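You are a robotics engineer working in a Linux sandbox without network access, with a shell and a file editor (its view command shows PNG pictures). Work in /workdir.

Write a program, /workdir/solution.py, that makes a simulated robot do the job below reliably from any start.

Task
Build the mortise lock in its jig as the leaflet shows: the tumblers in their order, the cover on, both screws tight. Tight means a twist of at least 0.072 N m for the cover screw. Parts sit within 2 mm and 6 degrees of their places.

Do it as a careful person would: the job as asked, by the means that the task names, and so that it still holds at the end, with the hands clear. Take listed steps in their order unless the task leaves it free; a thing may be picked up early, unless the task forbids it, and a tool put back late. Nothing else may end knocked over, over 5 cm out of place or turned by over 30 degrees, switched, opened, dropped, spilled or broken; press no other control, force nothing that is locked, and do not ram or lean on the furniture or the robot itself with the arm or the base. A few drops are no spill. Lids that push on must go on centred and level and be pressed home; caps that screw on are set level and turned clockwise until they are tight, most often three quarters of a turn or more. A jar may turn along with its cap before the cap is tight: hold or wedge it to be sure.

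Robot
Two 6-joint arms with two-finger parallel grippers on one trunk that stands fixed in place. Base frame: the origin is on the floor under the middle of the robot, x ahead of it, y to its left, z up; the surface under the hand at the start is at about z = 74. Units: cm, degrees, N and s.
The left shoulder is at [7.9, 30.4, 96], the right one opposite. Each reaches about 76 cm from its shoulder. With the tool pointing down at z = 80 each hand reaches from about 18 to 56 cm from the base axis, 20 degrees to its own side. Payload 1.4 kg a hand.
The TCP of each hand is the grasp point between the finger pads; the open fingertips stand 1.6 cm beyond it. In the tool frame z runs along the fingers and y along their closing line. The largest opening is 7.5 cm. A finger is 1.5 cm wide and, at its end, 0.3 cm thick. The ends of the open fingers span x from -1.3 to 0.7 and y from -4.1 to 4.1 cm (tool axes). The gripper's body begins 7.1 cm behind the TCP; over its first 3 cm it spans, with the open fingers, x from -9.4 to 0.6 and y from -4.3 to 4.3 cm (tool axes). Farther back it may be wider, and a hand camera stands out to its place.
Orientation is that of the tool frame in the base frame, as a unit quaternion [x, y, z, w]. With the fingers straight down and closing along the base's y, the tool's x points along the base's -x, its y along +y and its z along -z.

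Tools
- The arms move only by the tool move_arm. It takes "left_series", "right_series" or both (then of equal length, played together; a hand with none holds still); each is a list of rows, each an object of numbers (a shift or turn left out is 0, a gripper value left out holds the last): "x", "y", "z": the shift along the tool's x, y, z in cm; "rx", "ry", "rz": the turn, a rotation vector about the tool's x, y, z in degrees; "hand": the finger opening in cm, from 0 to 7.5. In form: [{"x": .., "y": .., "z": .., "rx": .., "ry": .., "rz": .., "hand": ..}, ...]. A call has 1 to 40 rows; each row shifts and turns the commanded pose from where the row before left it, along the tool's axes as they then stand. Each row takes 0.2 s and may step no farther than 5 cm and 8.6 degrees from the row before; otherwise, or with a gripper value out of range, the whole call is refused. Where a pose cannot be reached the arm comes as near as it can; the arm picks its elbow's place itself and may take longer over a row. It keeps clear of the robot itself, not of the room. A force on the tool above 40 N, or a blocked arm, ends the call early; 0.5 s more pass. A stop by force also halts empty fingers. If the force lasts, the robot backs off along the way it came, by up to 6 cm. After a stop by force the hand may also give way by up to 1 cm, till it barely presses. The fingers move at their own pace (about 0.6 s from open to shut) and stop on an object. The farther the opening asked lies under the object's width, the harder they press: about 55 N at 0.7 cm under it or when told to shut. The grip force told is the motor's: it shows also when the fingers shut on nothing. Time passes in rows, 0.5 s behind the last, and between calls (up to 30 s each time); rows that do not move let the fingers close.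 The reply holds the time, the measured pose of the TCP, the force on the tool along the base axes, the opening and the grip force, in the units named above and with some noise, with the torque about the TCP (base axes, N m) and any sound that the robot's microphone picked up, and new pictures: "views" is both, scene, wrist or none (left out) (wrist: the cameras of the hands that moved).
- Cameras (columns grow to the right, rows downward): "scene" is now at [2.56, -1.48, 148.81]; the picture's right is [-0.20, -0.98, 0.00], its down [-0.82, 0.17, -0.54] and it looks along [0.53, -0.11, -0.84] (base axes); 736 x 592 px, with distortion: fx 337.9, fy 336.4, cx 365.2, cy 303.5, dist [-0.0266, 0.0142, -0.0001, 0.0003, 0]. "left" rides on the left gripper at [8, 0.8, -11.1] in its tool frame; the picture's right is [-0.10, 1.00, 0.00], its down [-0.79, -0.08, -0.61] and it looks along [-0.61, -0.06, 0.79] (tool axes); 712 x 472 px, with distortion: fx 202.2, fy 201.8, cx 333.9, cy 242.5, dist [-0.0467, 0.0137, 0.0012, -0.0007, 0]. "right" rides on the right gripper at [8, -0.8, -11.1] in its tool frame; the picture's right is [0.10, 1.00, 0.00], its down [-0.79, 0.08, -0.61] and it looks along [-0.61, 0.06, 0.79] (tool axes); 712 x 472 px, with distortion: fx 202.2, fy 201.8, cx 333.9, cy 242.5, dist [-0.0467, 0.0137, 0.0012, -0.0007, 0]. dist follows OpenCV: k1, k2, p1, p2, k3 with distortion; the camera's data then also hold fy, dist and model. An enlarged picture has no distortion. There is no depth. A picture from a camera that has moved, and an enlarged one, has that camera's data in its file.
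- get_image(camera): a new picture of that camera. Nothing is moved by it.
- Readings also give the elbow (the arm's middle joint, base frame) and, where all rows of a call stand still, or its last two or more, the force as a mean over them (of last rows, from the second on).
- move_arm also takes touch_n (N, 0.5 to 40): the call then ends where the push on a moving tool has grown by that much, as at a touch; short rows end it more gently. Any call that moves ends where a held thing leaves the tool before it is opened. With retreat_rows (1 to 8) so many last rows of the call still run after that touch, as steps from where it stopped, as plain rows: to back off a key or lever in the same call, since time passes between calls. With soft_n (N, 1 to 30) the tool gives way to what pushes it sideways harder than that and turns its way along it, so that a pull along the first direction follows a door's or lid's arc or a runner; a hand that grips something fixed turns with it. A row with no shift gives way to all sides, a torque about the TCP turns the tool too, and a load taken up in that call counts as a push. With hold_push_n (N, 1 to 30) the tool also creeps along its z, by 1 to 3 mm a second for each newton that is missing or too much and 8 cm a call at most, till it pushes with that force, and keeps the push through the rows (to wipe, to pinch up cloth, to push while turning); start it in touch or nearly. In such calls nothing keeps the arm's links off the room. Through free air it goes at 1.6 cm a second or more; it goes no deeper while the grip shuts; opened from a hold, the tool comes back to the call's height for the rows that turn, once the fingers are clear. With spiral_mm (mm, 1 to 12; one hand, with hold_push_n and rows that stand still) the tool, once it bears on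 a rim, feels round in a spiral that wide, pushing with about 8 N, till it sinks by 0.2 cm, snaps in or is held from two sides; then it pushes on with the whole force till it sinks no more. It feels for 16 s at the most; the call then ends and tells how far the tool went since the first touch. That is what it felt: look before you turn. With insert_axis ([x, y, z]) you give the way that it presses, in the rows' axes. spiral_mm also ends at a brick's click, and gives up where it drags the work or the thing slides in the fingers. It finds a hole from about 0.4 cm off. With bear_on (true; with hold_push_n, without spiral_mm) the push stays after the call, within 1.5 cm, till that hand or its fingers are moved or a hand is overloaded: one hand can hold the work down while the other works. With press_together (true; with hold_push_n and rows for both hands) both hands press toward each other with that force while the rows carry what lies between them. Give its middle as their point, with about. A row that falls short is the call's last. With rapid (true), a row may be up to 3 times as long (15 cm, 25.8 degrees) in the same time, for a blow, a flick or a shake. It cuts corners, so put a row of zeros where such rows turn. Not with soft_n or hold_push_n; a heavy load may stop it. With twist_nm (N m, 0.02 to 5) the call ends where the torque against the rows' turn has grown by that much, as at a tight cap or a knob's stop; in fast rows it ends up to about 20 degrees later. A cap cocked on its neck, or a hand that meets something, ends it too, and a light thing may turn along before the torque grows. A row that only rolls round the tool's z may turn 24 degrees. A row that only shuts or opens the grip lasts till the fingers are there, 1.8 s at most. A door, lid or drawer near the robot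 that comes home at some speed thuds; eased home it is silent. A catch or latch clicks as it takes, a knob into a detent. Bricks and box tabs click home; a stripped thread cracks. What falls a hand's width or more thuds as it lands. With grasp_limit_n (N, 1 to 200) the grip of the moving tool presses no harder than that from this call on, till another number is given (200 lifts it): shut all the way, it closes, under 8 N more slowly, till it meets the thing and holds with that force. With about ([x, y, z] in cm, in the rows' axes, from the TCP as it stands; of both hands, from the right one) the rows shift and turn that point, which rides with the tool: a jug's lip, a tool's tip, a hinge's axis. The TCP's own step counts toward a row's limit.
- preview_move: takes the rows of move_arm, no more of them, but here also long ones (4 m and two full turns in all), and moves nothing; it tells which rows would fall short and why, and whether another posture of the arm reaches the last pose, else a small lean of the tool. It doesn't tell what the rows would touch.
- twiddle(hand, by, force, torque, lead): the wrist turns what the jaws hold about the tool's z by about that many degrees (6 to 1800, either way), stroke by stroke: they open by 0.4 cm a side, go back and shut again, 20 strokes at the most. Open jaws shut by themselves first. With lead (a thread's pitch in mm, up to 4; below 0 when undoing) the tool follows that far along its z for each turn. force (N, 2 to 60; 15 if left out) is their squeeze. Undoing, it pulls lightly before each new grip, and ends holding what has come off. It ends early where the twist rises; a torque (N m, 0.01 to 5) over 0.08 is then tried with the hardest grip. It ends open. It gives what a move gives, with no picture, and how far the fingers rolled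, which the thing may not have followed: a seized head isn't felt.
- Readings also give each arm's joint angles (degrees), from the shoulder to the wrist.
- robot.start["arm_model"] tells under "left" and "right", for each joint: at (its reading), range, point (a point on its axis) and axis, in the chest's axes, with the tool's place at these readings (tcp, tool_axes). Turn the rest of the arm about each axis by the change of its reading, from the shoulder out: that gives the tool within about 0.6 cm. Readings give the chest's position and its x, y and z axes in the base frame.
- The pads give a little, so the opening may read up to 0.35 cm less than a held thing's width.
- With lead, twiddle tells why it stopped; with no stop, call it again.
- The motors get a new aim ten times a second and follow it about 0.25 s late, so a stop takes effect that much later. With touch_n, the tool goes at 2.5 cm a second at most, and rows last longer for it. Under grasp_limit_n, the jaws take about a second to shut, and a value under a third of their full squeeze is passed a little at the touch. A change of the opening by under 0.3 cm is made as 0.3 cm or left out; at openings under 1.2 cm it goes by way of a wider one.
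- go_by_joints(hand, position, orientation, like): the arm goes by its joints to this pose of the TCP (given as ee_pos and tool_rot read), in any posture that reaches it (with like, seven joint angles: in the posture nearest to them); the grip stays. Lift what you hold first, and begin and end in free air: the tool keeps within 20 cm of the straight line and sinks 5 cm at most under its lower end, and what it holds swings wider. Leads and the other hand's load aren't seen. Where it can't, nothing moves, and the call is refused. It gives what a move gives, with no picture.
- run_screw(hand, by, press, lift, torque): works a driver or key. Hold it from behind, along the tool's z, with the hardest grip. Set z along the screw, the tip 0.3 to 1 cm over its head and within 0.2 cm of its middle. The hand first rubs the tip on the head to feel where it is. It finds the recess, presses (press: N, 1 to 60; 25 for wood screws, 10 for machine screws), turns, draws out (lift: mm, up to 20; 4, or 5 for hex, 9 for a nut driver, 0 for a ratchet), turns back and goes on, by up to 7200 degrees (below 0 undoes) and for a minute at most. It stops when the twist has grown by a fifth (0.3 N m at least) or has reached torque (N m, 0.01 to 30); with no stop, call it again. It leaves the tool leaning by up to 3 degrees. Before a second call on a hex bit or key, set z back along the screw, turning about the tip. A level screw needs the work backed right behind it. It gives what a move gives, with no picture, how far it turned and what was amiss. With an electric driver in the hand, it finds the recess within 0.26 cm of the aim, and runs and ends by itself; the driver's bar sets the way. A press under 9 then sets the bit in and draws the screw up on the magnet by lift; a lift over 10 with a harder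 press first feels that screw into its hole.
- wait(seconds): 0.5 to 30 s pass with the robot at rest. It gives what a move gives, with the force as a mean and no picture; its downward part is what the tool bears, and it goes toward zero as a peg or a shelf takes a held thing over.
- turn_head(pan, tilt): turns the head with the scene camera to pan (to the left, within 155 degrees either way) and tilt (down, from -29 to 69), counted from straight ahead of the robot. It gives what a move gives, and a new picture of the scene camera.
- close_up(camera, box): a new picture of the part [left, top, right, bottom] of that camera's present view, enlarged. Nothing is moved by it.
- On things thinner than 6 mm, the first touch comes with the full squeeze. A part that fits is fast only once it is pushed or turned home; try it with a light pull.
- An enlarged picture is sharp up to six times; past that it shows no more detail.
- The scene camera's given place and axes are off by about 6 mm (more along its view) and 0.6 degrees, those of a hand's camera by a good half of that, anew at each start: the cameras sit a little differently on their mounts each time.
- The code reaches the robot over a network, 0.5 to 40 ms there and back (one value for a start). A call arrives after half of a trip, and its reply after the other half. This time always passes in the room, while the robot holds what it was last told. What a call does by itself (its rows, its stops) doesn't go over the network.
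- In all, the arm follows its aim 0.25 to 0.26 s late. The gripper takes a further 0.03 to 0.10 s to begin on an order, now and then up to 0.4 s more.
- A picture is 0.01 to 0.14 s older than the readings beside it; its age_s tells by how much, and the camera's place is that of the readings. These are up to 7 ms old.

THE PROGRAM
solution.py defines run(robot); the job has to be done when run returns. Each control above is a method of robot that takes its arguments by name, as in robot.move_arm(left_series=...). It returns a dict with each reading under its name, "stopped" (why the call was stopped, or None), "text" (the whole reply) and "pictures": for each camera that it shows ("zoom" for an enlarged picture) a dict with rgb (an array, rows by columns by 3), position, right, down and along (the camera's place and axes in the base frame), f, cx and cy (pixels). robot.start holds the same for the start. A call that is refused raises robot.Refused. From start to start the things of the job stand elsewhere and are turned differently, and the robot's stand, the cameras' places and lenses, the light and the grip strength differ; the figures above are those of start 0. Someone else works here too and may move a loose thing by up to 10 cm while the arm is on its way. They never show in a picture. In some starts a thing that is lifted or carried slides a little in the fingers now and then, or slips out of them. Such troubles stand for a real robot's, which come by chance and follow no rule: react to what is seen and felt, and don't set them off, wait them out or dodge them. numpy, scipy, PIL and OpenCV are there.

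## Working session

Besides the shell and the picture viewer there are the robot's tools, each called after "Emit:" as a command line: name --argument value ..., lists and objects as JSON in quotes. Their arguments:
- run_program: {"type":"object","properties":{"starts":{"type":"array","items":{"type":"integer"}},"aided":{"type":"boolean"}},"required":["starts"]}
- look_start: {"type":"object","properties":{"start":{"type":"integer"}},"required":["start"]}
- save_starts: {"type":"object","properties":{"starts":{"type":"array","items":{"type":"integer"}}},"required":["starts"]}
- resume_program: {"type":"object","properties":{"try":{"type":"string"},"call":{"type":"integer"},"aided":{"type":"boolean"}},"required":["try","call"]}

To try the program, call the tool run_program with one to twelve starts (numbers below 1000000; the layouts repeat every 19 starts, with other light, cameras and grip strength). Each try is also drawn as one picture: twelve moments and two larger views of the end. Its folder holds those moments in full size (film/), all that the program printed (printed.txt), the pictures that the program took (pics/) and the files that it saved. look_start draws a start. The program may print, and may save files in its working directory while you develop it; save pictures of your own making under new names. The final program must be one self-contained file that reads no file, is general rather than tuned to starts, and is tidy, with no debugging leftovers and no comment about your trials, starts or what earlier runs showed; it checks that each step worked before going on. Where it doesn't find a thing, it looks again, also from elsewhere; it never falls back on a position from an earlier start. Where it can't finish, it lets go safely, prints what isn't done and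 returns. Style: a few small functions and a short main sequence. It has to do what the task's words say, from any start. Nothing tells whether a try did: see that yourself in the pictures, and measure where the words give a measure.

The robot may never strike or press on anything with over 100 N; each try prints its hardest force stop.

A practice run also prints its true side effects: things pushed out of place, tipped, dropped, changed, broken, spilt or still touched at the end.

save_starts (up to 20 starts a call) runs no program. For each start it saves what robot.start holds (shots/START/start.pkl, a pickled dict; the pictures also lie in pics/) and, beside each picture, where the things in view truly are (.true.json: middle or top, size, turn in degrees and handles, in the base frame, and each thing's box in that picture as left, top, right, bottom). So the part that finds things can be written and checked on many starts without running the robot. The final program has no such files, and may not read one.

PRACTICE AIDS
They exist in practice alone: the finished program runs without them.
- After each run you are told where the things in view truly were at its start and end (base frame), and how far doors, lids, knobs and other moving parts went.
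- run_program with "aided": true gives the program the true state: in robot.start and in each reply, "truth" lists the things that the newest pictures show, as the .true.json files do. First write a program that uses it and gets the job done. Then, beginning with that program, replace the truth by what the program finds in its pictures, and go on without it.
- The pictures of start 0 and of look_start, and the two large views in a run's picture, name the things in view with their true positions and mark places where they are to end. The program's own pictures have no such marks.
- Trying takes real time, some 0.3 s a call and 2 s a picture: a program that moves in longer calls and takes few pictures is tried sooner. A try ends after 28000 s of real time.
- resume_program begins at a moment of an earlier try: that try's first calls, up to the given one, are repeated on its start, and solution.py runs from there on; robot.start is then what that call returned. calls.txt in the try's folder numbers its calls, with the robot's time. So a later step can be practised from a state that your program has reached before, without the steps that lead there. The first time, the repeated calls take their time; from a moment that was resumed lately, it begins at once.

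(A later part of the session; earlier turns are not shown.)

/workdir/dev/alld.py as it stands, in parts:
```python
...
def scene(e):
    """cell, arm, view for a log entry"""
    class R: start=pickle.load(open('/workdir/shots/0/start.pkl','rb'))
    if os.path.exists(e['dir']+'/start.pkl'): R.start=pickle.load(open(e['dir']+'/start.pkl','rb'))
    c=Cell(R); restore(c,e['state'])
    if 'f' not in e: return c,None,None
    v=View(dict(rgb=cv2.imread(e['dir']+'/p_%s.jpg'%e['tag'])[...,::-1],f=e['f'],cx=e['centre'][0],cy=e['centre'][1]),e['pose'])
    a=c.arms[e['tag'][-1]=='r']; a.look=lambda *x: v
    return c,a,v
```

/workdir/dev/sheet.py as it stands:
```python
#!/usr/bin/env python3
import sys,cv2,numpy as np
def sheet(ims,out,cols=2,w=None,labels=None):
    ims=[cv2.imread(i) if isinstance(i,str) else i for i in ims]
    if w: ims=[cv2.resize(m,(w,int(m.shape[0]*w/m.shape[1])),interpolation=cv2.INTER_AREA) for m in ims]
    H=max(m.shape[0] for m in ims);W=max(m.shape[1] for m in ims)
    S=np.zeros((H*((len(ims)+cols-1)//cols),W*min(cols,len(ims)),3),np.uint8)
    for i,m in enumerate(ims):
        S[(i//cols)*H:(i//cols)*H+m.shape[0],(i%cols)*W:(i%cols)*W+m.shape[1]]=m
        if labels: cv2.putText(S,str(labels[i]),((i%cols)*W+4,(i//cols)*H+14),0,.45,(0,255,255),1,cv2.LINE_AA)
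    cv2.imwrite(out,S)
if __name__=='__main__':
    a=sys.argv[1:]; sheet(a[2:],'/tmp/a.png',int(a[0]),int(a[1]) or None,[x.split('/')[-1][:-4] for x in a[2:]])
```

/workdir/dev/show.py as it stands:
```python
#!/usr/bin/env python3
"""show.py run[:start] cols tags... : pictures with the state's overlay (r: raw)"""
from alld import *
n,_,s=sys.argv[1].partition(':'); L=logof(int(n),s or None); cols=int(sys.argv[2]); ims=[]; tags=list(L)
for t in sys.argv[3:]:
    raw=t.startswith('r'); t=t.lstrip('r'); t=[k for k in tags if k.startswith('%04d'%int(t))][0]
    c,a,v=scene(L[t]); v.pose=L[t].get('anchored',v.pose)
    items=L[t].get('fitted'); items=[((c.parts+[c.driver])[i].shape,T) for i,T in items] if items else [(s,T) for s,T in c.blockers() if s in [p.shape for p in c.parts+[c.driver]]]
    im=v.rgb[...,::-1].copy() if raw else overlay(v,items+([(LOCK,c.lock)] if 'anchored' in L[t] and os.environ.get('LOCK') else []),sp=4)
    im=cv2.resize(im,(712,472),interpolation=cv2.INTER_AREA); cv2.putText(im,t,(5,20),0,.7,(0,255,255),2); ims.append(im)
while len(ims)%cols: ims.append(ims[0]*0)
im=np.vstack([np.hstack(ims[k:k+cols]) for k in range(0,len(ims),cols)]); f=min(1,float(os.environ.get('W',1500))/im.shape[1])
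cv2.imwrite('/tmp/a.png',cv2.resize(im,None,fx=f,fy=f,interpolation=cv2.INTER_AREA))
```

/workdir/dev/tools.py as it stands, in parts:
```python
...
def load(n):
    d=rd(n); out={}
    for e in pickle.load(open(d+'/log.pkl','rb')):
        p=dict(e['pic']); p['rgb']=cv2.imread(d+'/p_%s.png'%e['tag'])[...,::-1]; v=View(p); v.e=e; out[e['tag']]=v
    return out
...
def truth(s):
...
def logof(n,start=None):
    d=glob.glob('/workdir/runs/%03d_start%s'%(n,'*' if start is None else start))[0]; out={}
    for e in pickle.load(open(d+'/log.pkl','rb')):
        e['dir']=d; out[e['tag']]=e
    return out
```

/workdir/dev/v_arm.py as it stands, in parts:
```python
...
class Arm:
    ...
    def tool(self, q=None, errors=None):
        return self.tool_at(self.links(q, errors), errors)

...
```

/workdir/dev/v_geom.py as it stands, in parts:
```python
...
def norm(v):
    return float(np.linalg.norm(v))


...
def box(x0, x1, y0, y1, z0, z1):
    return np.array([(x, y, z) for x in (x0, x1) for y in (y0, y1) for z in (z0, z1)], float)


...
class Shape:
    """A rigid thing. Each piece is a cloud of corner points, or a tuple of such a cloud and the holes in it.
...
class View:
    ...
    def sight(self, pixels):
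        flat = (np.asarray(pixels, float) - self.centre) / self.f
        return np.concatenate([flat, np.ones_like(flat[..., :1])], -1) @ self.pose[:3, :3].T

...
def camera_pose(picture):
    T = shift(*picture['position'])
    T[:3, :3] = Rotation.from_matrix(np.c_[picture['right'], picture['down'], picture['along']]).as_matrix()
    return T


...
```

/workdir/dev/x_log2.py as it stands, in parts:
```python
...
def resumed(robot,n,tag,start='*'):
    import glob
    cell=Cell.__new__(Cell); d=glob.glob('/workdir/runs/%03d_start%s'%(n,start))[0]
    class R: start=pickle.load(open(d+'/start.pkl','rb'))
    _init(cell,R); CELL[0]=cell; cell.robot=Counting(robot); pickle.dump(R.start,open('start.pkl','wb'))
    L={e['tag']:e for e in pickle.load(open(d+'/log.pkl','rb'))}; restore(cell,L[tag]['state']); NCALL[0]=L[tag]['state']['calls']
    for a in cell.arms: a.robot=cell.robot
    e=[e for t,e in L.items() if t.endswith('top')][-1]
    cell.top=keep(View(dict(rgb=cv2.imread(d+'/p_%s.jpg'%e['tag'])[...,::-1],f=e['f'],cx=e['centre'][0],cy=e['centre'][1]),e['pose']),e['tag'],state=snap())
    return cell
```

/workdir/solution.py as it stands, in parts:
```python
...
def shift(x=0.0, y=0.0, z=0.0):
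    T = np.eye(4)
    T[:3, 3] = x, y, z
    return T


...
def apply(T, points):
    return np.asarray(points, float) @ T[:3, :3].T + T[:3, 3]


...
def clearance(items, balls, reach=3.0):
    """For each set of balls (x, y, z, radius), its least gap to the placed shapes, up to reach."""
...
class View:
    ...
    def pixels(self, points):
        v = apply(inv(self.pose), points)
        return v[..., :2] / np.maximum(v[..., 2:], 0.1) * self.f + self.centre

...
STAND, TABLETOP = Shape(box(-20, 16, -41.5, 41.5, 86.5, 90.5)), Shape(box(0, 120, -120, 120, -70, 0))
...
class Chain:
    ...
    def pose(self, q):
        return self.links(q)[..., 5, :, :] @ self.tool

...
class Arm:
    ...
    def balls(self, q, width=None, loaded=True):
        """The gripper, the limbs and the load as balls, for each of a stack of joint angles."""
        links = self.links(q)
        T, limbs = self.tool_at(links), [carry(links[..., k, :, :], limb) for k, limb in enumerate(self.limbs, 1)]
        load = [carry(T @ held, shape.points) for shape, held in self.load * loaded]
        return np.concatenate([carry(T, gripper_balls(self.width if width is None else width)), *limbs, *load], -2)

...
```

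```bash
cd /workdir/dev; ./show.py 53:77 3 71 72 r113 r130 r148 r0013top 2>&1 | tail -3; ./lg 053_start79 "^left\|^right\| lock 0\|refine\|noted\|guesses\|seated True\|grip\|settle" | cut -c1-170 | head -150
```

```text
    raw=t.startswith('r'); t=t.lstrip('r'); t=[k for k in tags if k.startswith('%04d'%int(t))][0]
                                                                                      ~~~^^^
ValueError: invalid literal for int() with base 10: '0013top'
13 stock rocker 1.29
15 eye [-.66 -.06 .49 .22 -.18 .22]
32 eye [.03 .12 -.28 .42 -.58 .43]
46 ===== uncover
46 ===== switch
46 choose_move switch right w 1.0 pick h45 t18 place h1 t18 e83
48 seated False [-5.12 -39.61 -.76 -1.2 1.05 45.42]
48 spot switch True [44.45 -50.29 75.02] yaw 46 down [.02 .01 -1. ]
48 choose_move switch right w 1.0 pick h46 t17 place h1 t18 e83
53 at grasp [.01 -.04 .05]
58 post_observer h-30 t60 [-14. 24. 15.] own [-12. -1. 10.]
77 ===== motor
77 choose_move motor left w 1.8 pick h92 t31 place h1 t30 e76
79 seated False [-.71 41.03 -.72 1.04 -.77 91.38]
79 spot motor True [47.21 39.92 75.05] yaw 92 down [-.02 -. -1. ]
79 choose_move motor left w 1.8 pick h92 t31 place h1 t30 e76
82 at grasp [-.01 .04 -.03]
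88 post_observer h110 t46 [-6. -29. 11.] own [-12. . 7.]
100 seated False [-.03 .01 .27 .51 -.32 .39]
103 seated False [-.01 . .27 .98 -.46 .38]
106 seated False [.01 -.01 .28 .65 -.95 .2 ]
109 seated False [.02 -. .27 .43 .24 .34]
120 seated False [-.03 .04 .29 -.53 -.25 .26]
123 seated False [.02 .01 .28 .41 -.2 .22]
126 seated False [.02 -.01 .28 -.68 -.48 -.08]
129 seated False [.03 -.01 .27 .36 -.44 -.11]
141 seated False [-.04 .05 .27 .39 -.22 .58]
144 seated False [-. .01 .27 1.2 -.44 .54]
147 seated False [. .01 .26 .6 -.29 .19]
150 seated False [.01 .01 .26 .5 -.24 .22]
160 seated False [-.03 -. .28 -.14 -.51 .19]
163 seated False [-.02 -.01 .28 .37 -.66 -.06]
166 seated False [.04 -.01 .27 -.17 -.35 .12]
169 seated False [.04 -. .27 -.06 -.09 .03]
170 put_in:1611 < deliver:1776 < shift_part:1793 < fit_part:1808 < persist:1827 Setback('the motor does not go in')
177 choose_move motor left w 1.8 pick h-20 t30 place h1 t30 e75
179 seated False [ 8.95 28.06 -.85 .25 -.57 -21.29]
179 spot motor True [56.86 26.96 74.91] yaw -20 down [-.01 -.01 -1. ]
179 choose_move motor left w 1.8 pick h-20 t31 place h1 t30 e75
185 at grasp [-.05 -.03 -.06]
191 post_observer h90 t60 [ . -32. 6.] own [-12. . 7.]
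208 ===== latch
208 choose_move latch left w .69 pick h-5 t31 place h1 t30 e81
210 seated False [-13.63 37.09 -1.38 .31 .52 -5.39]
210 spot latch True [34.58 39.59 74.4 ] yaw -4 down [.01 -. -1. ]
210 choose_move latch left w .69 pick h-4 t30 place h1 t30 e81
216 at grasp [-.11 -.12 .15]
221 post_observer h30 t61 [-15. -25. 14.] own [-12. 1. 8.]
246 ===== spring
246 choose_move spring left w 2.8 pick h-88 t0 place h-70 t0 e121
248 seated False [-8.77 18.88 -.8 -.15 -.62 1.28]
248 spot spring True [44.96 21.47 74.87] yaw 2 down [-.01 . -1. ]
248 choose_move spring left w 1.2 pick h2 t37 place h1 t36 e75
250 seated False [-8.73 19.06 -.98 .06 1.24 .7 ]
250 spot spring True [45. 21.65 74.69] yaw -178 down [-.02 . -1. ]
250 choose_move spring left w 2.8 pick h92 t0 place h130 t0 e99
252 seated False [-8.83 18.74 -1.03 -.29 -.22 1.43]
252 spot spring True [44.9 21.32 74.64] yaw -178 down [.01 -.01 -1. ]
252 choose_move spring left w 1.2 pick h2 t36 place h1 t36 e75
254 seated False [-8.92 18.95 -.9 .25 1.63 -5.29]
254 spot spring True [44.81 21.53 74.77] yaw -4 down [.03 -. -1. ]
254 choose_move spring left w 2.8 pick h86 t0 place h-70 t0 e121
256 seated False [-8.82 19. -.97 -.35 -. .08]
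256 spot spring True [44.91 21.59 74.7 ] yaw -179 down [. -.01 -1. ]
256 approach:1433 < shift_part:1789 < fit_part:1808 < persist:1827 Setback('the spring cannot be made out')
269 stock rocker 1.29
269 stock spring 1.45
269 choose_move spring left w 2.8 pick h-88 t0 place h-70 t0 e101
271 seated False [-8.82 18.74 -.76 -.18 .21 .38]
271 spot spring True [44.91 21.32 74.91] yaw 1 down [. . -1.]
271 choose_move spring left w 1.2 pick h1 t36 place h1 t36 e75
273 seated False [-10.53 19.06 -.31 -4.97 -90.57 -8.15]
273 spot spring True [43.2 21.65 75.36] yaw 170 down [1. .02 .01]
273 choose_move spring left w 1.2 pick h-8 t49 place h-61 t-28 e92
275 seated False [-9.39 18.92 -.65 .34 2.43 -.85]
275 spot spring True [44.34 21.51 75.01] yaw 0 down [.04 -.01 -1. ]
275 choose_move spring left w 1.2 pick h0 t40 place h1 t42 e83
277 seated False [-8.61 18.66 -1.14 .26 .79 -4.85]
277 spot spring True [45.12 21.24 74.53] yaw 176 down [-.01 . -1. ]
277 choose_move spring left w 1.2 pick h-4 t35 place h1 t36 e75
281 at grasp [.53 -.11 .35]
286 post_observer h70 t60 [ 4. -28. 14.] own [-13. . 6.]
305 ===== follower
305 choose_move follower left w 2.27 pick h21 t37 place h-57 t36 e75
307 seated False [-9.9 30.67 -.55 .12 -1.38 77.69]
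307 spot follower True [41.66 30.25 75.27] yaw 81 down [-.02 .01 -1. ]
307 choose_move follower left w 2.27 pick h21 t37 place h-57 t36 e75
311 at grasp [.02 -.08 -.02]
316 post_observer h50 t31 [ . -26. 19.] own [-7. 11. 6.]
326 seated False [.08 -.09 .56 .87 .04 .3 ]
329 seated False [.07 -.08 .56 1.21 .34 .18]
332 seated False [.06 -.08 .39 6.48 3.88 .16]
335 seated False [.05 -.63 .57 -.48 6.62 .33]
350 ===== cam
350 choose_move cam right w 1.6 pick h-55 t6 place h106 t6 e58
353 seated False [-11.04 12.4 -.79 -.39 -.51 -161.37]
353 spot cam True [37.23 7.6 74.99] yaw -160 down [-.01 -.01 -1. ]
353 choose_move cam right w 1.6 pick h-55 t6 place h106 t6 e58
360 at grasp [-.06 -.09 -.05]
365 post_observer h-109 t60 [-4. 30. 12.] own [4. -9. 13.]
379 ===== rocker
379 choose_move rocker right w 1.49 pick h71 t30 place h1 t30 e74
382 seated False [-11.68 14.74 -1.06 60.12 -80.24 70.54]
382 spot rocker True [42.37 11.46 74.72] yaw 94 down [-.98 .18 .03]
382 choose_move rocker right w 1.49 pick h83 t38 place h-124 t-40 e64
390 at grasp [-.09 .36 .42]
400 choose_move rocker right w 1.49 pick h-110 t44 place h1 t30 e74
402 seated False [ -5.79 -47.9 -.89 -1.55 -1.47 -109.52]
402 spot rocker True [48.26 -51.18 74.89] yaw -109 down [-.03 -. -1. ]
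402 choose_move rocker right w 1.49 pick h-109 t32 place h1 t30 e74
404 seated False [ -5.97 -48.13 -.9 -1.55 -1.92 -109.49]
404 spot rocker True [48.08 -51.42 74.88] yaw -109 down [-.04 -.01 -1. ]
404 choose_move rocker right w 1.49 pick h-109 t32 place h1 t30 e74
406 at grasp [.05 -.03 .06]
411 post_observer h-90 t60 [. 29. 14.] own [-13. -1. 8.]
426 ===== deadbolt
426 choose_move deadbolt right w 3.4 pick h47 t2 place h-89 t0 e83
428 seated False [-1.46 -15.05 -.87 .3 -.89 136.01]
428 spot deadbolt True [47.72 -22.94 74.93] yaw 137 down [-.01 .01 -1. ]
428 choose_move deadbolt right w 3.4 pick h47 t1 place h-89 t0 e83
433 at grasp [-.03 -.03 .11]
437 post_observer h-90 t60 [5. 32. 14.] own [-4. 9. 14.]
454 ===== brass tumbler
454 choose_move brass tumbler right w 2.2 pick h2 t19 place h1 t18 e77
456 seated False [-15.08 -22.27 -.26 -1.39 -.43 -.27]
456 spot brass tumbler True [36.04 -30.12 75.38] yaw 1 down [-.01 .02 -1. ]
456 choose_move brass tumbler right w 2.2 pick h1 t18 place h1 t18 e77
459 at grasp [.07 .07 . ]
463 post_observer h-90 t60 [3. 32. 14.] own [-13. -1. 10.]
485 ===== black tumbler
485 choose_move black tumbler right w 2.2 pick h3 t19 place h1 t18 e76
487 seated False [-15.22 -27.96 -.39 -.96 .64 -.26]
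487 spot black tumbler True [35.91 -35.82 75.55] yaw 1 down [.01 .02 -1. ]
487 choose_move black tumbler right w 2.2 pick h1 t17 place h1 t18 e76
491 at grasp [-.09 -.09 .06]
495 post_observer h-90 t60 [3. 32. 13.] own [-13. -1. 10.]
511 ===== steel tumbler
511 choose_move steel tumbler right w 2.2 pick h1 t18 place h1 t18 e76
513 seated False [-15.1 -16.73 -.81 -.89 -.57 -.38]
513 spot steel tumbler True [36.02 -24.58 75.43] yaw 1 down [-.01 .02 -1. ]
513 choose_move steel tumbler right w 2.2 pick h1 t19 place h1 t18 e76
516 at grasp [.04 -.03 .07]
520 post_observer h-90 t60 [3. 32. 13.] own [-13. -1. 10.]
537 ===== cover
537 choose_move cover right w 2.68 pick h125 t33 place h-29 t30 e58
539 seated False [-17.3 -7.7 -1.43 -.83 -7.46 154.52]
539 spot cover True [33.36 -10.97 76.03] yaw 156 down [-.01 .09 -1. ]
539 choose_move cover right w 2.68 pick h125 t33 place h-29 t30 e58
542 at grasp [.03 -.01 .08]
547 post_observer:1513 < put_in:1607 < deliver:1776 < shift_part:1793 < fit_part:1808 < persist:1827 Setback('the left camera finds no place to watch from')
```

View /tmp/a.png

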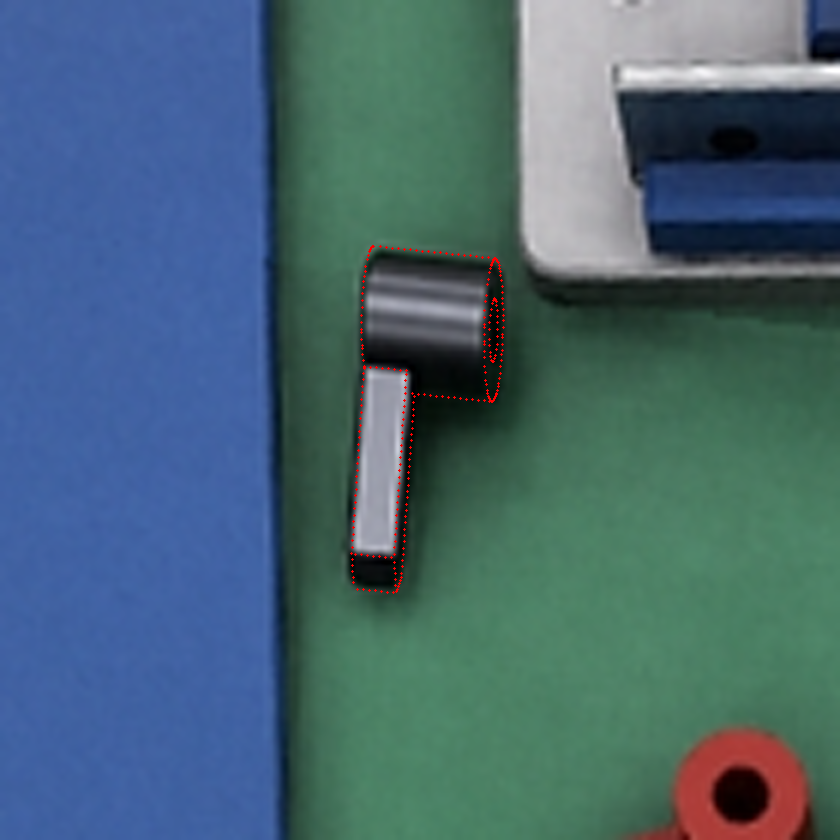

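```bash
cd /workdir/dev; tail -1 ../runs/053_start79/log.txt; tail -1 ../runs/053_start77/log.txt; sed -n '1,60p' ../runs/053_start79/prof.txt | awk 'NR<4 || NR>7 {print $1,$2,$4,$6}' | sed 's/.*\///' | cut -c1-100 | head -5;  awk 'NR>7 {n=split($6,a,"/"); print $1,$2,$4,a[n]}' ../runs/053_start79/prof.txt | head -48 | column -c 200; ./show.py 53:77 3 71 72 r113 r130 r148 r144
```

```text
[556 1203s] set_aside:1599 < stand_down:1843 < persist:1827 Setback('there is no place for the cover')
[164 325s] ===== end
68677813 function (68500958 calls)
   
Ordered by: time 
17 0.002 193.344 solution.py:1823(persist)
22 0.000 172.758 solution.py:1805(fit_part)bash: column: command not found
```

View /tmp/a.png

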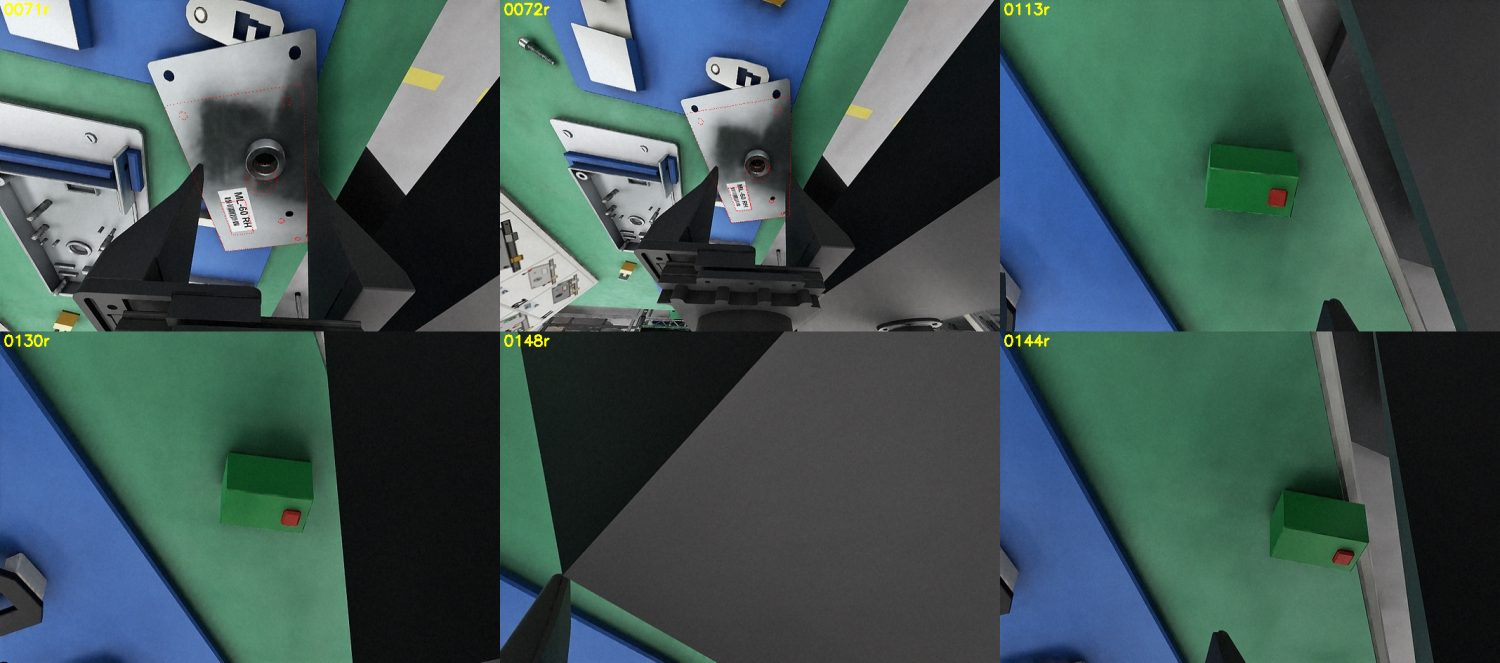

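```bash
cd /workdir/dev; awk 'NR>7 {n=split($6,a,"/"); printf "%s %s %s %s; ", $1,$2,$4,a[n]}' ../runs/053_start79/prof.txt | sed 's/solution.py:[0-9]*//g' | cut -c1-2300; echo; cat > /tmp/t.py <<'E'
from alld import *
L=logof(53,'77'); ims=[]
for t in '0113r','0130r','0148r','0149r','0072r','0109r':
    c,a,v=scene(L[t]); T=shift(*a.errors[18:]); im=v.rgb.copy()
    for U,col in (np.eye(4),(255,0,0)),(T,(255,255,0)):
        for e in STAND.ends:
            P=apply(U,np.linspace(*STAND.corners[e],800)); P=P[apply(inv(v.pose),P)[:,2]>0.5]
            for x,y in v.pixels(P): 
                if abs(x)<5000 and abs(y)<5000: cv2.circle(im,(int(x),int(y)),2,col,-1)
    ims.append(cv2.resize(im,(520,345))); print(t,a.errors[18:].round(2),v.pose[:3,3].round(1),clearance([(STAND,np.eye(4))],a.balls(a.q[None]),9.).round(1))
cv2.imwrite('/tmp/a.png',np.vstack([np.hstack(ims[:3]),np.hstack(ims[3:])])[...,::-1])
E
PYTHONPATH=$PYTHONPATH:. python3 /tmp/t.py
```

```text
17 0.002 193.344 (persist); 22 0.000 172.758 (fit_part); 24 0.000 172.758 (shift_part); 256/202 0.003 110.581 (g); 23 0.000 99.496 (deliver); 14 0.001 97.880 (put_in); 286 0.027 94.425 (locate); 6297/4050 0.010 88.560 {built-in; 1480 2.528 79.825 (fit); 5794 1.844 74.917 (visible_edges); 96630 9.462 69.483 (hides); 60 0.002 63.542 (sight_load); 15 0.001 61.851 (approach); 156 0.007 54.453 (view_of_lock); 156 0.007 54.309 (view_of_lock); 28 0.000 51.585 (<genexpr>); 16 0.002 51.585 (try_entry); 71 0.002 47.533 (watch); 116 0.001 42.320 (refine); 46 0.000 36.801 (<genexpr>); 23 0.000 36.793 (spot); 23 0.001 36.767 (spot_on_bench); 89 0.011 36.296 (detect); 58 0.002 33.211 (sightings); 2583943 31.857 31.857 {method; 89 0.104 31.255 (scan); 15880 0.592 29.492 (colour_match); 74 0.002 28.342 (check_load); 832 5.236 27.261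 (clearance); 330879 7.203 27.013 numeric.py:1556(cross); 23 0.008 26.654 (guess_by_colour); 5892 0.550 26.464 (edges); 37 0.001 23.117 (choose_move); 244 0.091 22.352 (ease); 786899 5.077 20.650 _linalg.py:2623(norm); 666 0.108 19.554 (search); 30884 8.611 18.791 (gaps); 36608 17.971 17.971 {matchTemplate}; 14 0.041 17.746 (post_observer); 992958 3.981 17.370 numeric.py:1482(moveaxis); 2 0.003 15.402 (take_stock); 931 0.032 14.540 (joints_for); 1806 1.988 14.370 (solve); 16 0.007 13.417 (viewpoints); 115533 5.387 12.201 (ray_span); 43595/38154 0.038 12.076 {built-in; 1985925 6.197 11.315 numeric.py:1420(normalize_axis_tuple); 15880 1.663 11.146 (stencil); 73 0.001 11.001 (room); 2 0.001 10.264 (calibrate); 436428 4.387 9.990 _linalg.py:557(inv); 23 0.000 9.663 (best_guess); 41 0.008 9.170 (choose_grasp); 78 0.003 7.501 (ease_of_seating); 4 0.000 7.280 (choose_relay); 105 0.000 7.142 (<genexpr>); 760665 0.670 6.686 {method; 4 0.002 6.590 (choose_stopover); 82 0.003 6.469 (ease_of_taking); 5097 0.595 6.286 (edge_candidates); 1 0.000 6.095 (search_for); 760737 0.519 6.017 _methods.py:41(_amax); 57 0.003 5.964 (travel); 28515 2.400 5.468 (rotvec); 538208 5.096 5.310 (apply); 14 0.002 5.281 (grasp); 132601 1.525 5.090 (pixels); 71 0.012 4.924 (route); 5097 1.005 4.918 (steps);    ;    ; 

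0113r [-1.12  0.34 -0.04] [ 17.5 -44.   91.4] [0.4]
0130r [-1.12  0.34 -0.04] [ 16.3 -46.5  88.2] [0.6]
0148r [-1.12  0.34 -0.04] [ 14.5 -46.   90.9] [0.6]
0149r [-1.12  0.34 -0.04] [ 14.5 -46.   90.9] [0.6]
0072r [-1.12  0.34 -0.04] [ 28.6 -26.1  91.1] [3.9]
0109r [-1.12  0.34 -0.04] [ 19.7 -36.2  93.4] [1.6]
```

View /tmp/a.png

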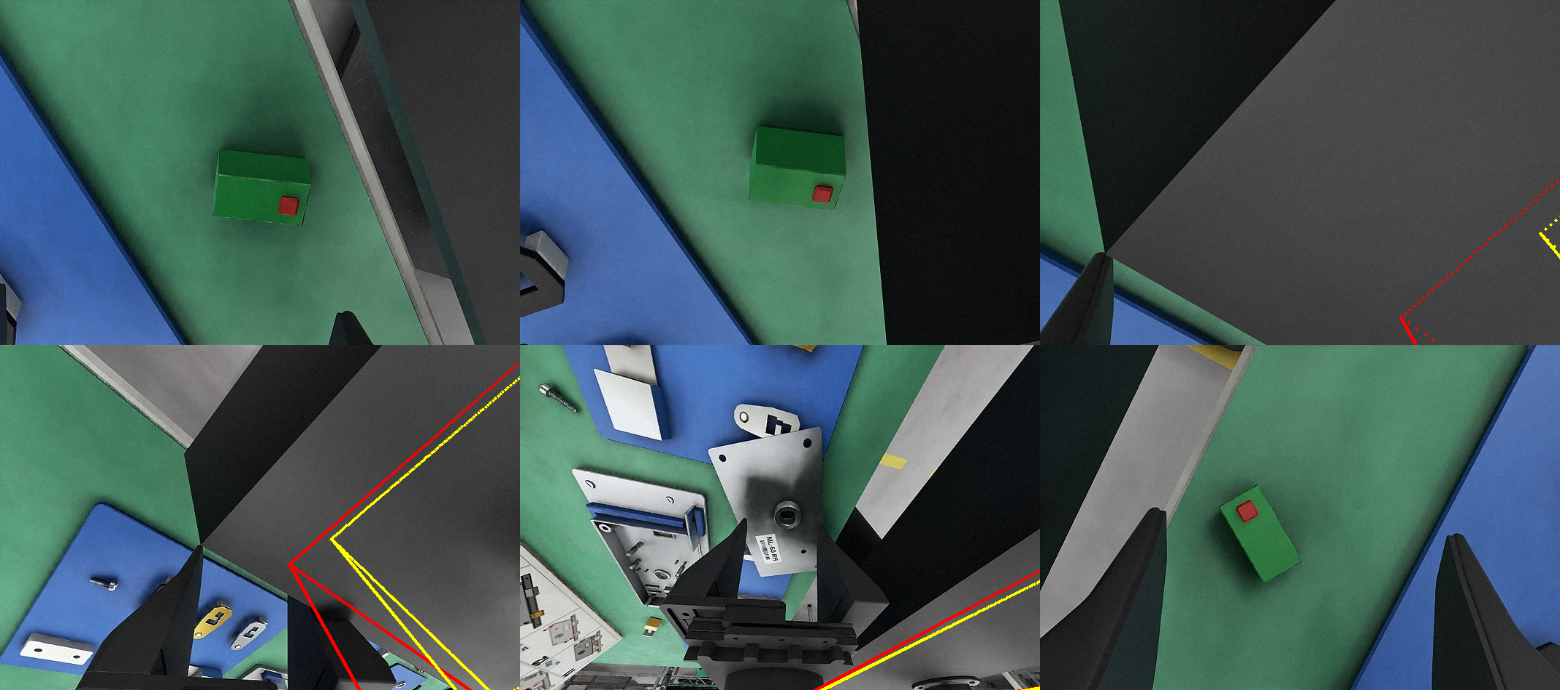

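```bash
cd /workdir/dev; cat > /tmp/t.py <<'E'
from alld import *
import glob
# pictures in which the front corners of the stand are in view
out=[]
for d in sorted(glob.glob('/workdir/runs/04[5-9]_start*')+glob.glob('/workdir/runs/05*_start*')):
    if not os.path.exists(d+'/log.pkl'): continue
    for e in pickle.load(open(d+'/log.pkl','rb')):
        if 'f' in e and e['tag'][-1] in 'lr':
            for s in 1,-1:
                p=apply(inv(e['pose']),[15,s*41,85])
                if p[2]>1:
                    px=p[:2]/p[2]*e['f']+e['centre']
                    if 40<px[0]<670 and 40<px[1]<430 and p[2]<35: out.append((d,e['tag'],s,p[2].round(),e['pose'][:3,3].round()))
for o in out: print(*o)
ims=[]
for d,t,*_ in out[:8]:
    ims.append(cv2.putText(cv2.imread(d+'/p_%s.jpg'%t),d[-11:]+' '+t,(5,20),0,.7,(0,255,255),2))
ims+= [ims[0]*0]*(len(ims)%2)
cv2.imwrite('/tmp/a.png',np.vstack([np.hstack(ims[k:k+2]) for k in range(0,min(len(ims),6),2)]))
E
PYTHONPATH=$PYTHONPATH:. python3 /tmp/t.py
```

```text
/workdir/runs/053_start77 0148r -1 7.0 [ 15. -46.  91.]
/workdir/runs/053_start77 0149r -1 7.0 [ 15. -46.  91.]
```

View /tmp/a.png

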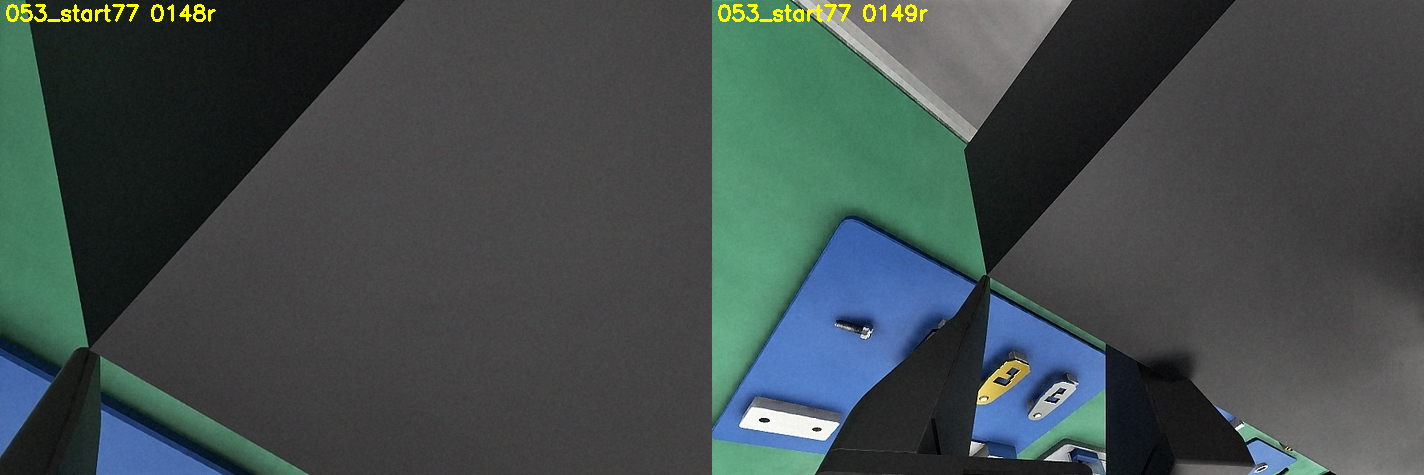

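View /workdir/runs/053_start77/film.png

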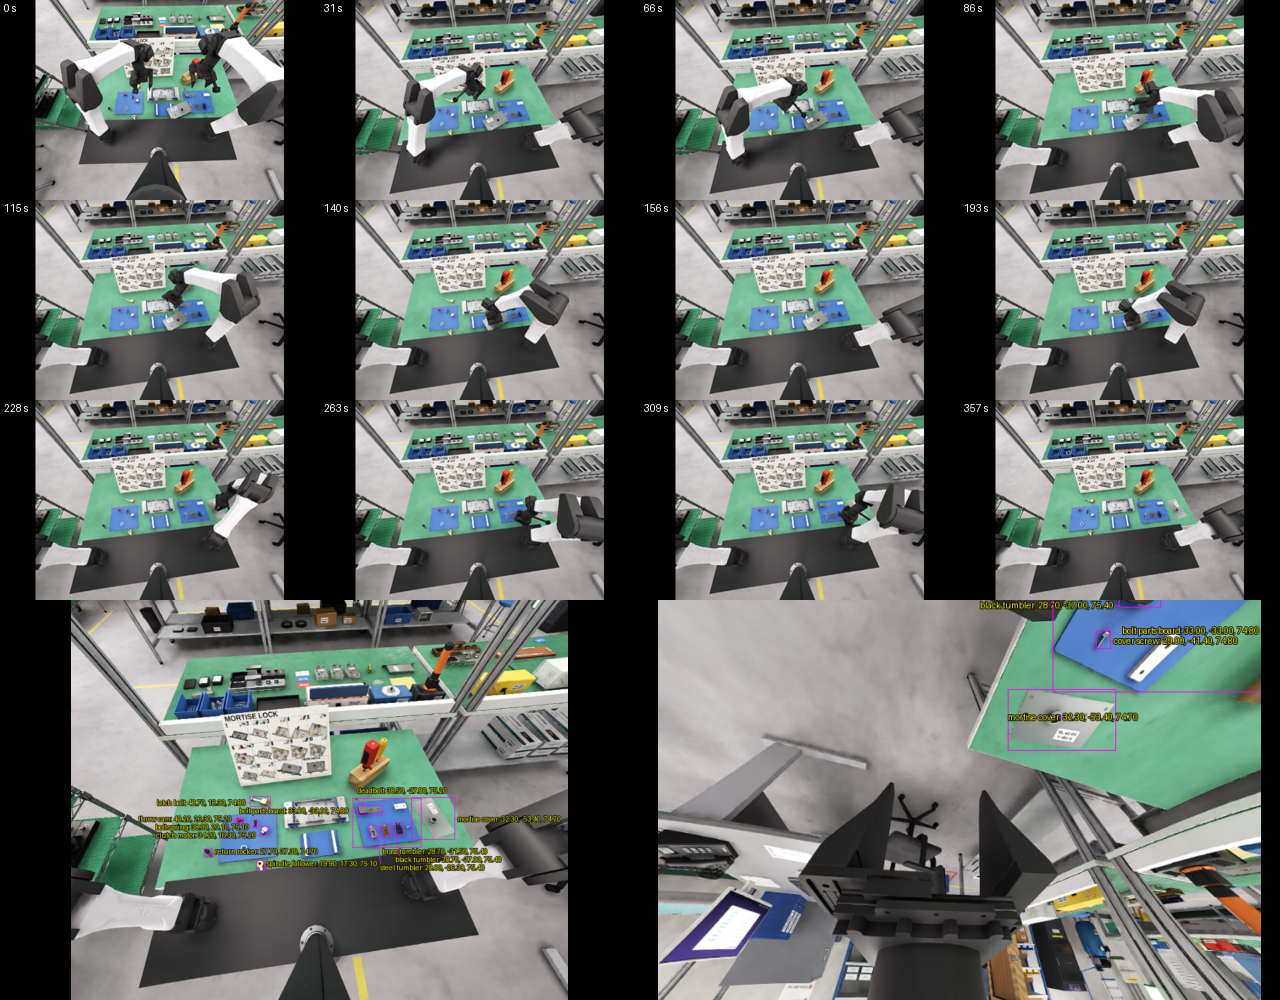

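```bash
cd /workdir/dev; cat > /tmp/t.py <<'E'
from alld import *
L=logof(53,'77'); c,a,v=scene(L['0149r'])
eye=v.pose[:3,3]-a.errors[18:]
top=v.sight([987-712,274]); bot=v.sight([965-712,149])
for z in 84,85,86,87,88: print(z,(eye+top*(z-eye[2])/top[2]).round(2))
print(bot/top)
import glob
for s in (0,1,2,3,7):
    st=pickle.load(open('/workdir/shots/%d/start.pkl'%s,'rb')); p=st['pictures']['scene']
    if s==0: cv2.imwrite('/tmp/a.png',cv2.resize(np.clip(p['rgb'][330:,:,::-1]*1.6,0,255).astype(np.uint8),None,fx=2,fy=2)); print({k:x for k,x in p.items() if k!='rgb'})
E
PYTHONPATH=$PYTHONPATH:. python3 /tmp/t.py
```

```text
84 [ 19.13 -42.67  84.  ]
85 [ 18.63 -43.19  85.  ]
86 [ 18.12 -43.71  86.  ]
87 [ 17.62 -44.24  87.  ]
88 [ 17.12 -44.76  88.  ]
[0.567 0.59  1.305]
{'position': array([  2.56,  -1.48, 148.81]), 'right': array([-0.204, -0.979,  0.   ]), 'down': array([-0.822,  0.171, -0.543]), 'along': array([ 0.532, -0.111, -0.84 ]), 'f': 337.9, 'cx': 365.2, 'cy': 303.5, 'fy': 336.4, 'dist': array([-0.027,  0.014, -0.   ,  0.   ,  0.   ]), 'model': 'radial', 'age_s': 0.017}
```

View /tmp/a.png

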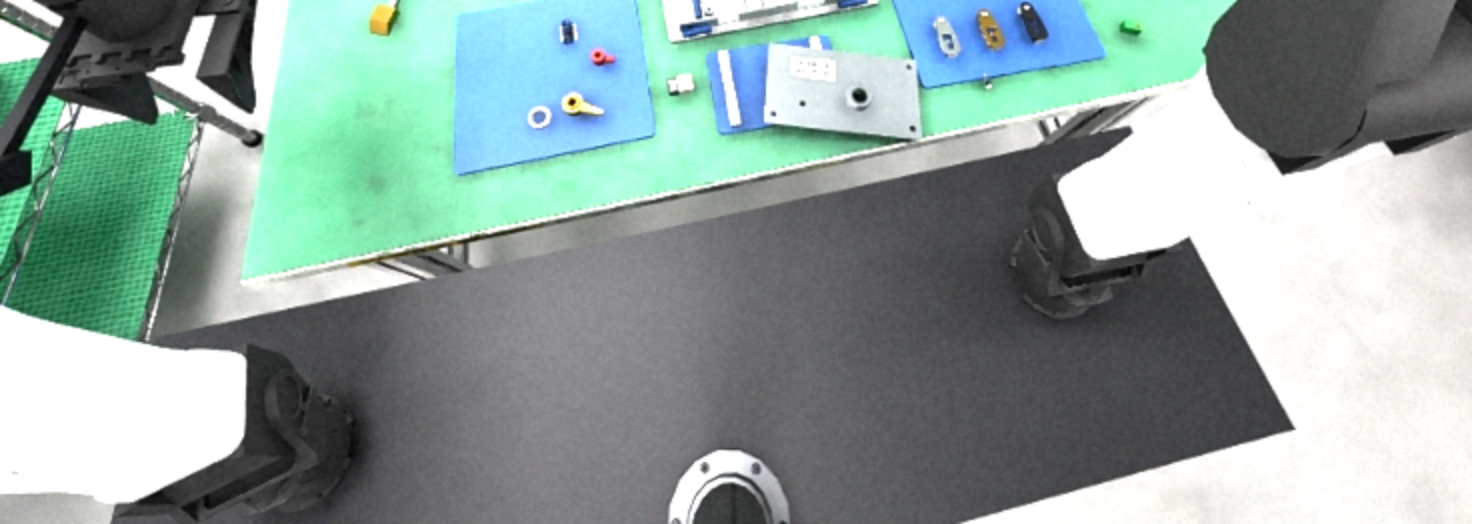

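```bash
cd /workdir/dev; cat > /tmp/t.py <<'E'
from alld import *
st=pickle.load(open('/workdir/shots/0/start.pkl','rb')); p=st['pictures']['scene']
K=np.array([[p['f'],0,p['cx']],[0,p['fy'],p['cy']],[0,0,1]]); C=camera_pose(p)
for px in (1131,127),(1296,430),(400,288):
    u=cv2.undistortPoints(np.array([[[px[0]/2,px[1]/2+330]]]),K,p['dist'])[0,0]; r=C[:3,:3]@np.r_[u,1]
    print([(C[:3,3]+r*(z-C[2,3])/r[2]).round(1).tolist() for z in (84,86,88)])
L=logof(53,'77'); c,a,v=scene(L['0149r'])
eye=v.pose[:3,3]-a.errors[18:]; print(eye)
top=v.sight([987-712,274]); bot=v.sight([965-712,149])
for z in 85,86,87:
    P=eye+top*(z-eye[2])/top[2]; print(z,P,(eye+bot*norm((P-eye)[:2])/norm(bot[:2])))
for t in '0113r','0130r','0144r':
    c,a,v=scene(L[t]); print(t,v.pose[:3,3]-a.errors[18:], a.tool()[:3,3]-a.errors[18:])
E
PYTHONPATH=$PYTHONPATH:. python3 /tmp/t.py
```

```text
[[14.9, -44.2, 84.0], [14.6, -42.9, 86.0], [14.2, -41.5, 88.0]]
[[-9.9, -44.3, 84.0], [-9.5, -42.9, 86.0], [-9.1, -41.6, 88.0]]
[[14.8, 25.2, 84.0], [14.4, 24.4, 86.0], [14.1, 23.6, 88.0]]
[ 15.635 -46.309  90.973]
85 [ 18.625 -43.192  85.   ] [ 18.563 -43.133  77.517]
86 [ 18.125 -43.714  86.   ] [ 18.073 -43.665  79.77 ]
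87 [ 17.624 -44.236  87.   ] [ 17.583 -44.197  82.023]
0113r [ 18.6   -44.36   91.416] [ 22.991 -37.418  80.822]
0130r [ 17.426 -46.855  88.196] [ 23.389 -37.234  81.014]
0144r [ 18.321 -47.251  87.717] [ 24.175 -37.977  80.009]
```

```bash
cd /workdir/dev; cat > /tmp/t.py <<'E'
from alld import *
L=logof(53,'77'); ims=[]
S=Shape(box(-9,15.8,-44,44,80,85))
for t in '0072r','0082r','0109r','0113r','0130r','0149r':
    c,a,v=scene(L[t]); im=(255*(v.rgb/255)**0.55).astype(np.uint8)
    for e in S.ends:
        P=np.linspace(*S.corners[e],500); P=P[apply(inv(v.pose),P)[:,2]>0.5]
        for x,y in v.pixels(P): 
            if abs(x)<5000 and abs(y)<5000: cv2.circle(im,(int(x),int(y)),1,(255,0,0) if P[0,2]>82 else (255,255,0),-1)
    ims.append(im[:472,:712]); print(t,v.pose[:3,3].round(1))
cv2.imwrite('/tmp/a.png',np.vstack([np.hstack(ims[k:k+2]) for k in (0,2,4)])[...,::-1])
print(c.lock[:3,3])
E
PYTHONPATH=$PYTHONPATH:. python3 /tmp/t.py
```

```text
0072r [ 28.6 -26.1  91.1]
0082r [ 22.9 -24.   91.4]
0109r [ 19.7 -36.2  93.4]
0113r [ 17.5 -44.   91.4]
0130r [ 16.3 -46.5  88.2]
0149r [ 14.5 -46.   90.9]
[41.459 -4.739 75.036]
```

View /tmp/a.png

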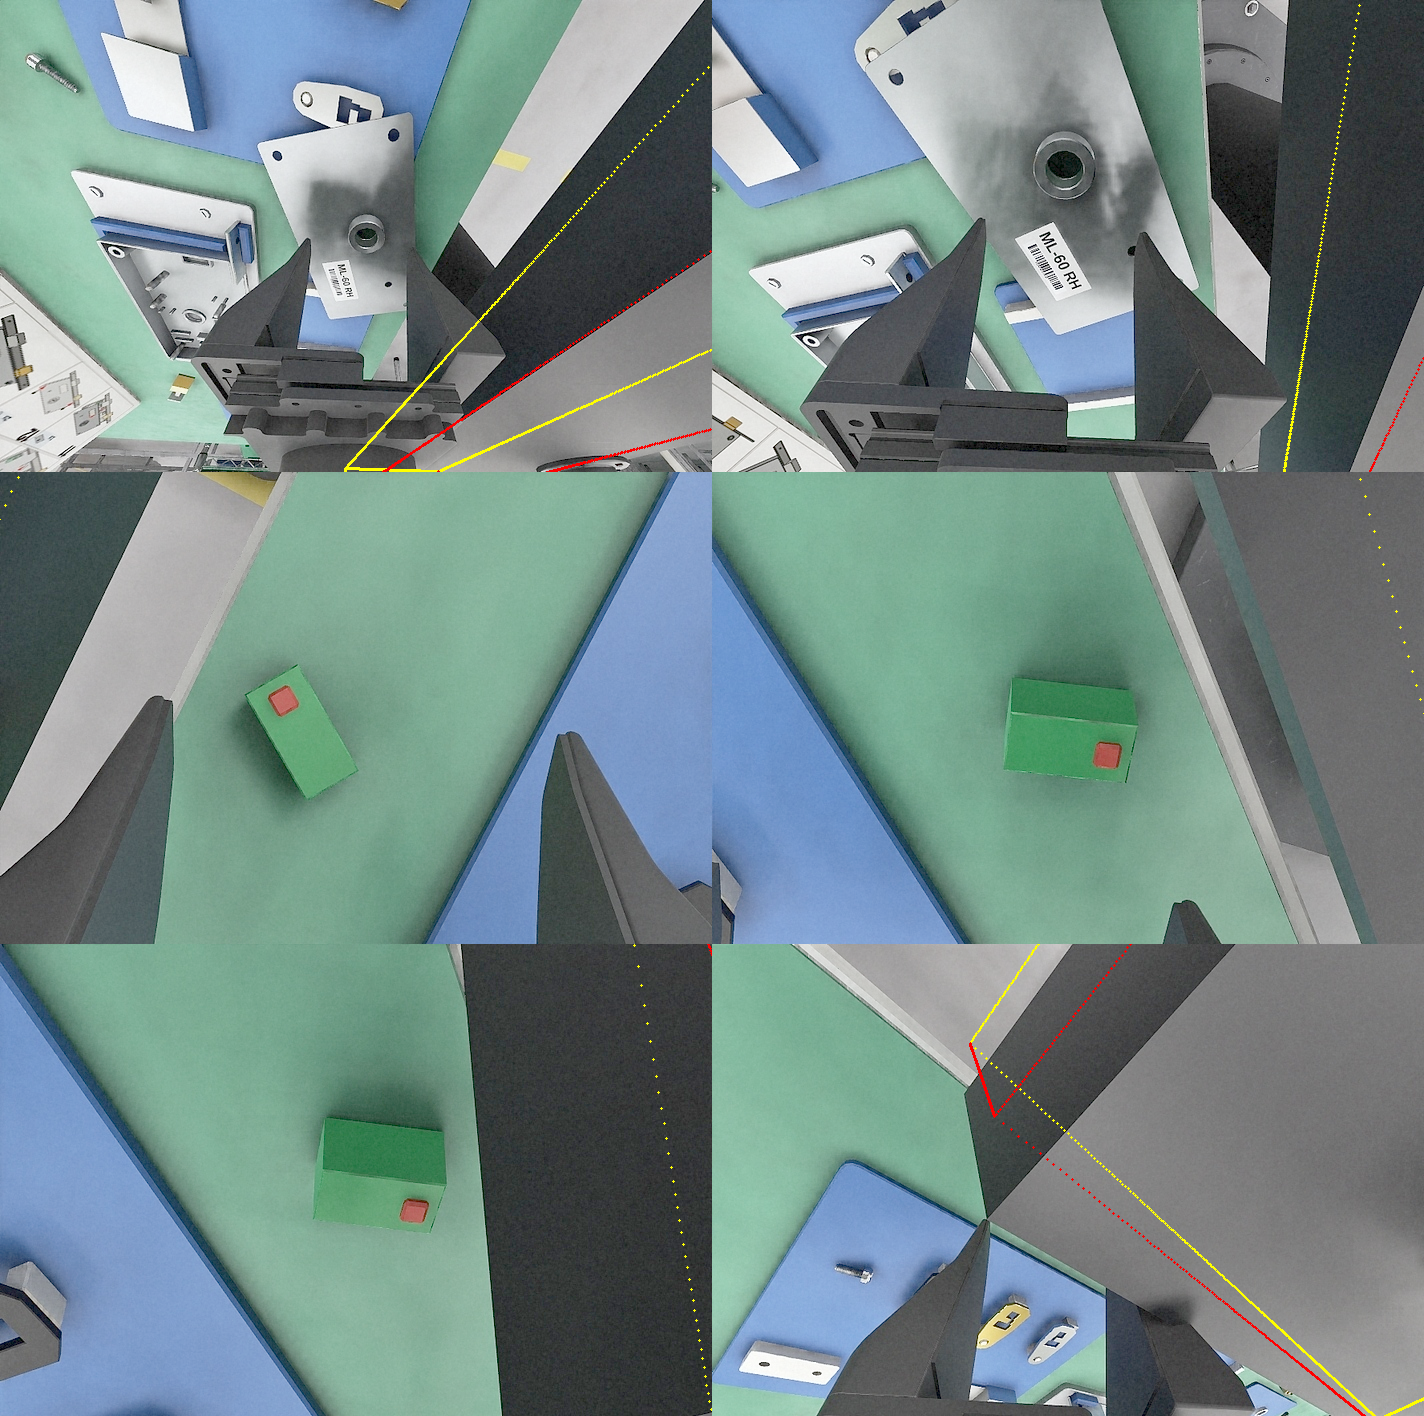

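```bash
cd /workdir/dev; cat > /tmp/t.py <<'E'
from alld import *
L=logof(53,'77')
for name,obs in dict(top={'0072r':[(712,250),(500,392)],'0082r':[(712,300),(638,472)],'0113r':[(501,0),(673,472)]},bottom={'0072r':[(710,0),(470,300)],'0082r':[(575,0),(550,460)],'0109r':[(165,0),(0,323)],'0113r':[(478,0),(653,472)]}).items():
    A=[];b=[]
    for t,pp in obs.items():
        c,a,v=scene(L[t])
        for p in pp:
            r=v.sight(p)[[0,2]]; n=np.array([-r[1],r[0]])/norm(r); A.append(n); b.append(n@v.pose[[0,2],3])
    x=np.linalg.lstsq(np.array(A),np.array(b),rcond=None)[0]; print(name,x,np.array(A)@x-b)
E
PYTHONPATH=$PYTHONPATH:. python3 /tmp/t.py
```

```text
top [17.213 85.675] [-0.013 -0.063  0.085  0.013 -0.039  0.003]
bottom [17.125 79.29 ] [ 0.029 -0.051 -0.134  0.113  0.013  0.117 -0.075 -0.018]
```

```bash
cd /workdir/dev; cat > /tmp/t.py <<'E'
from alld import *
for run,s in [(48,x) for x in ('57','59','61','62','63','64')]+[(53,'77'),(53,'79')]:
    L=logof(run,s); c,_,_=scene(L['switch']); tr=truth(int(s)%19)['mortise case']['centre']
    out=[]
    for a in c.arms:
        q=np.array([f[0] for f in a.fixes]); out.append((a.tool(q)-a.chain.pose(q))[:,:3,3].mean(0).round(1))
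    print(s,'lock-true',(c.lock[:2,3]-tr[:2]-[.15,0]).round(1),'tcp',*out,'shoulder',*[a.errors[18:].round(1) for a in c.arms])
E
PYTHONPATH=$PYTHONPATH:. python3 /tmp/t.py; grep -n "def truth" -A8 tools.py
```

```text
58:def truth(s):
59-    out={}
60-    for f in glob.glob('/workdir/shots/%d/**/*.true.json'%(s%19),recursive=True):
61-        for t in json.load(open(f))['things']:
62-            k=t['name']
63-            if k in out and np.linalg.norm(np.subtract(out[k]['centre'],t['centre']))>1: k+='2'
64-            out[k]=t
65-    return out
66-Traceback (most recent call last):
  File "/tmp/t.py", line 3, in <module>
    L=logof(run,s); c,_,_=scene(L['switch']); tr=truth(int(s)%19)['mortise case']['centre']
                                                 ~~~~~~~~~~~~~~~~^^^^^^^^^^^^^^^^
KeyError: 'mortise case'
```

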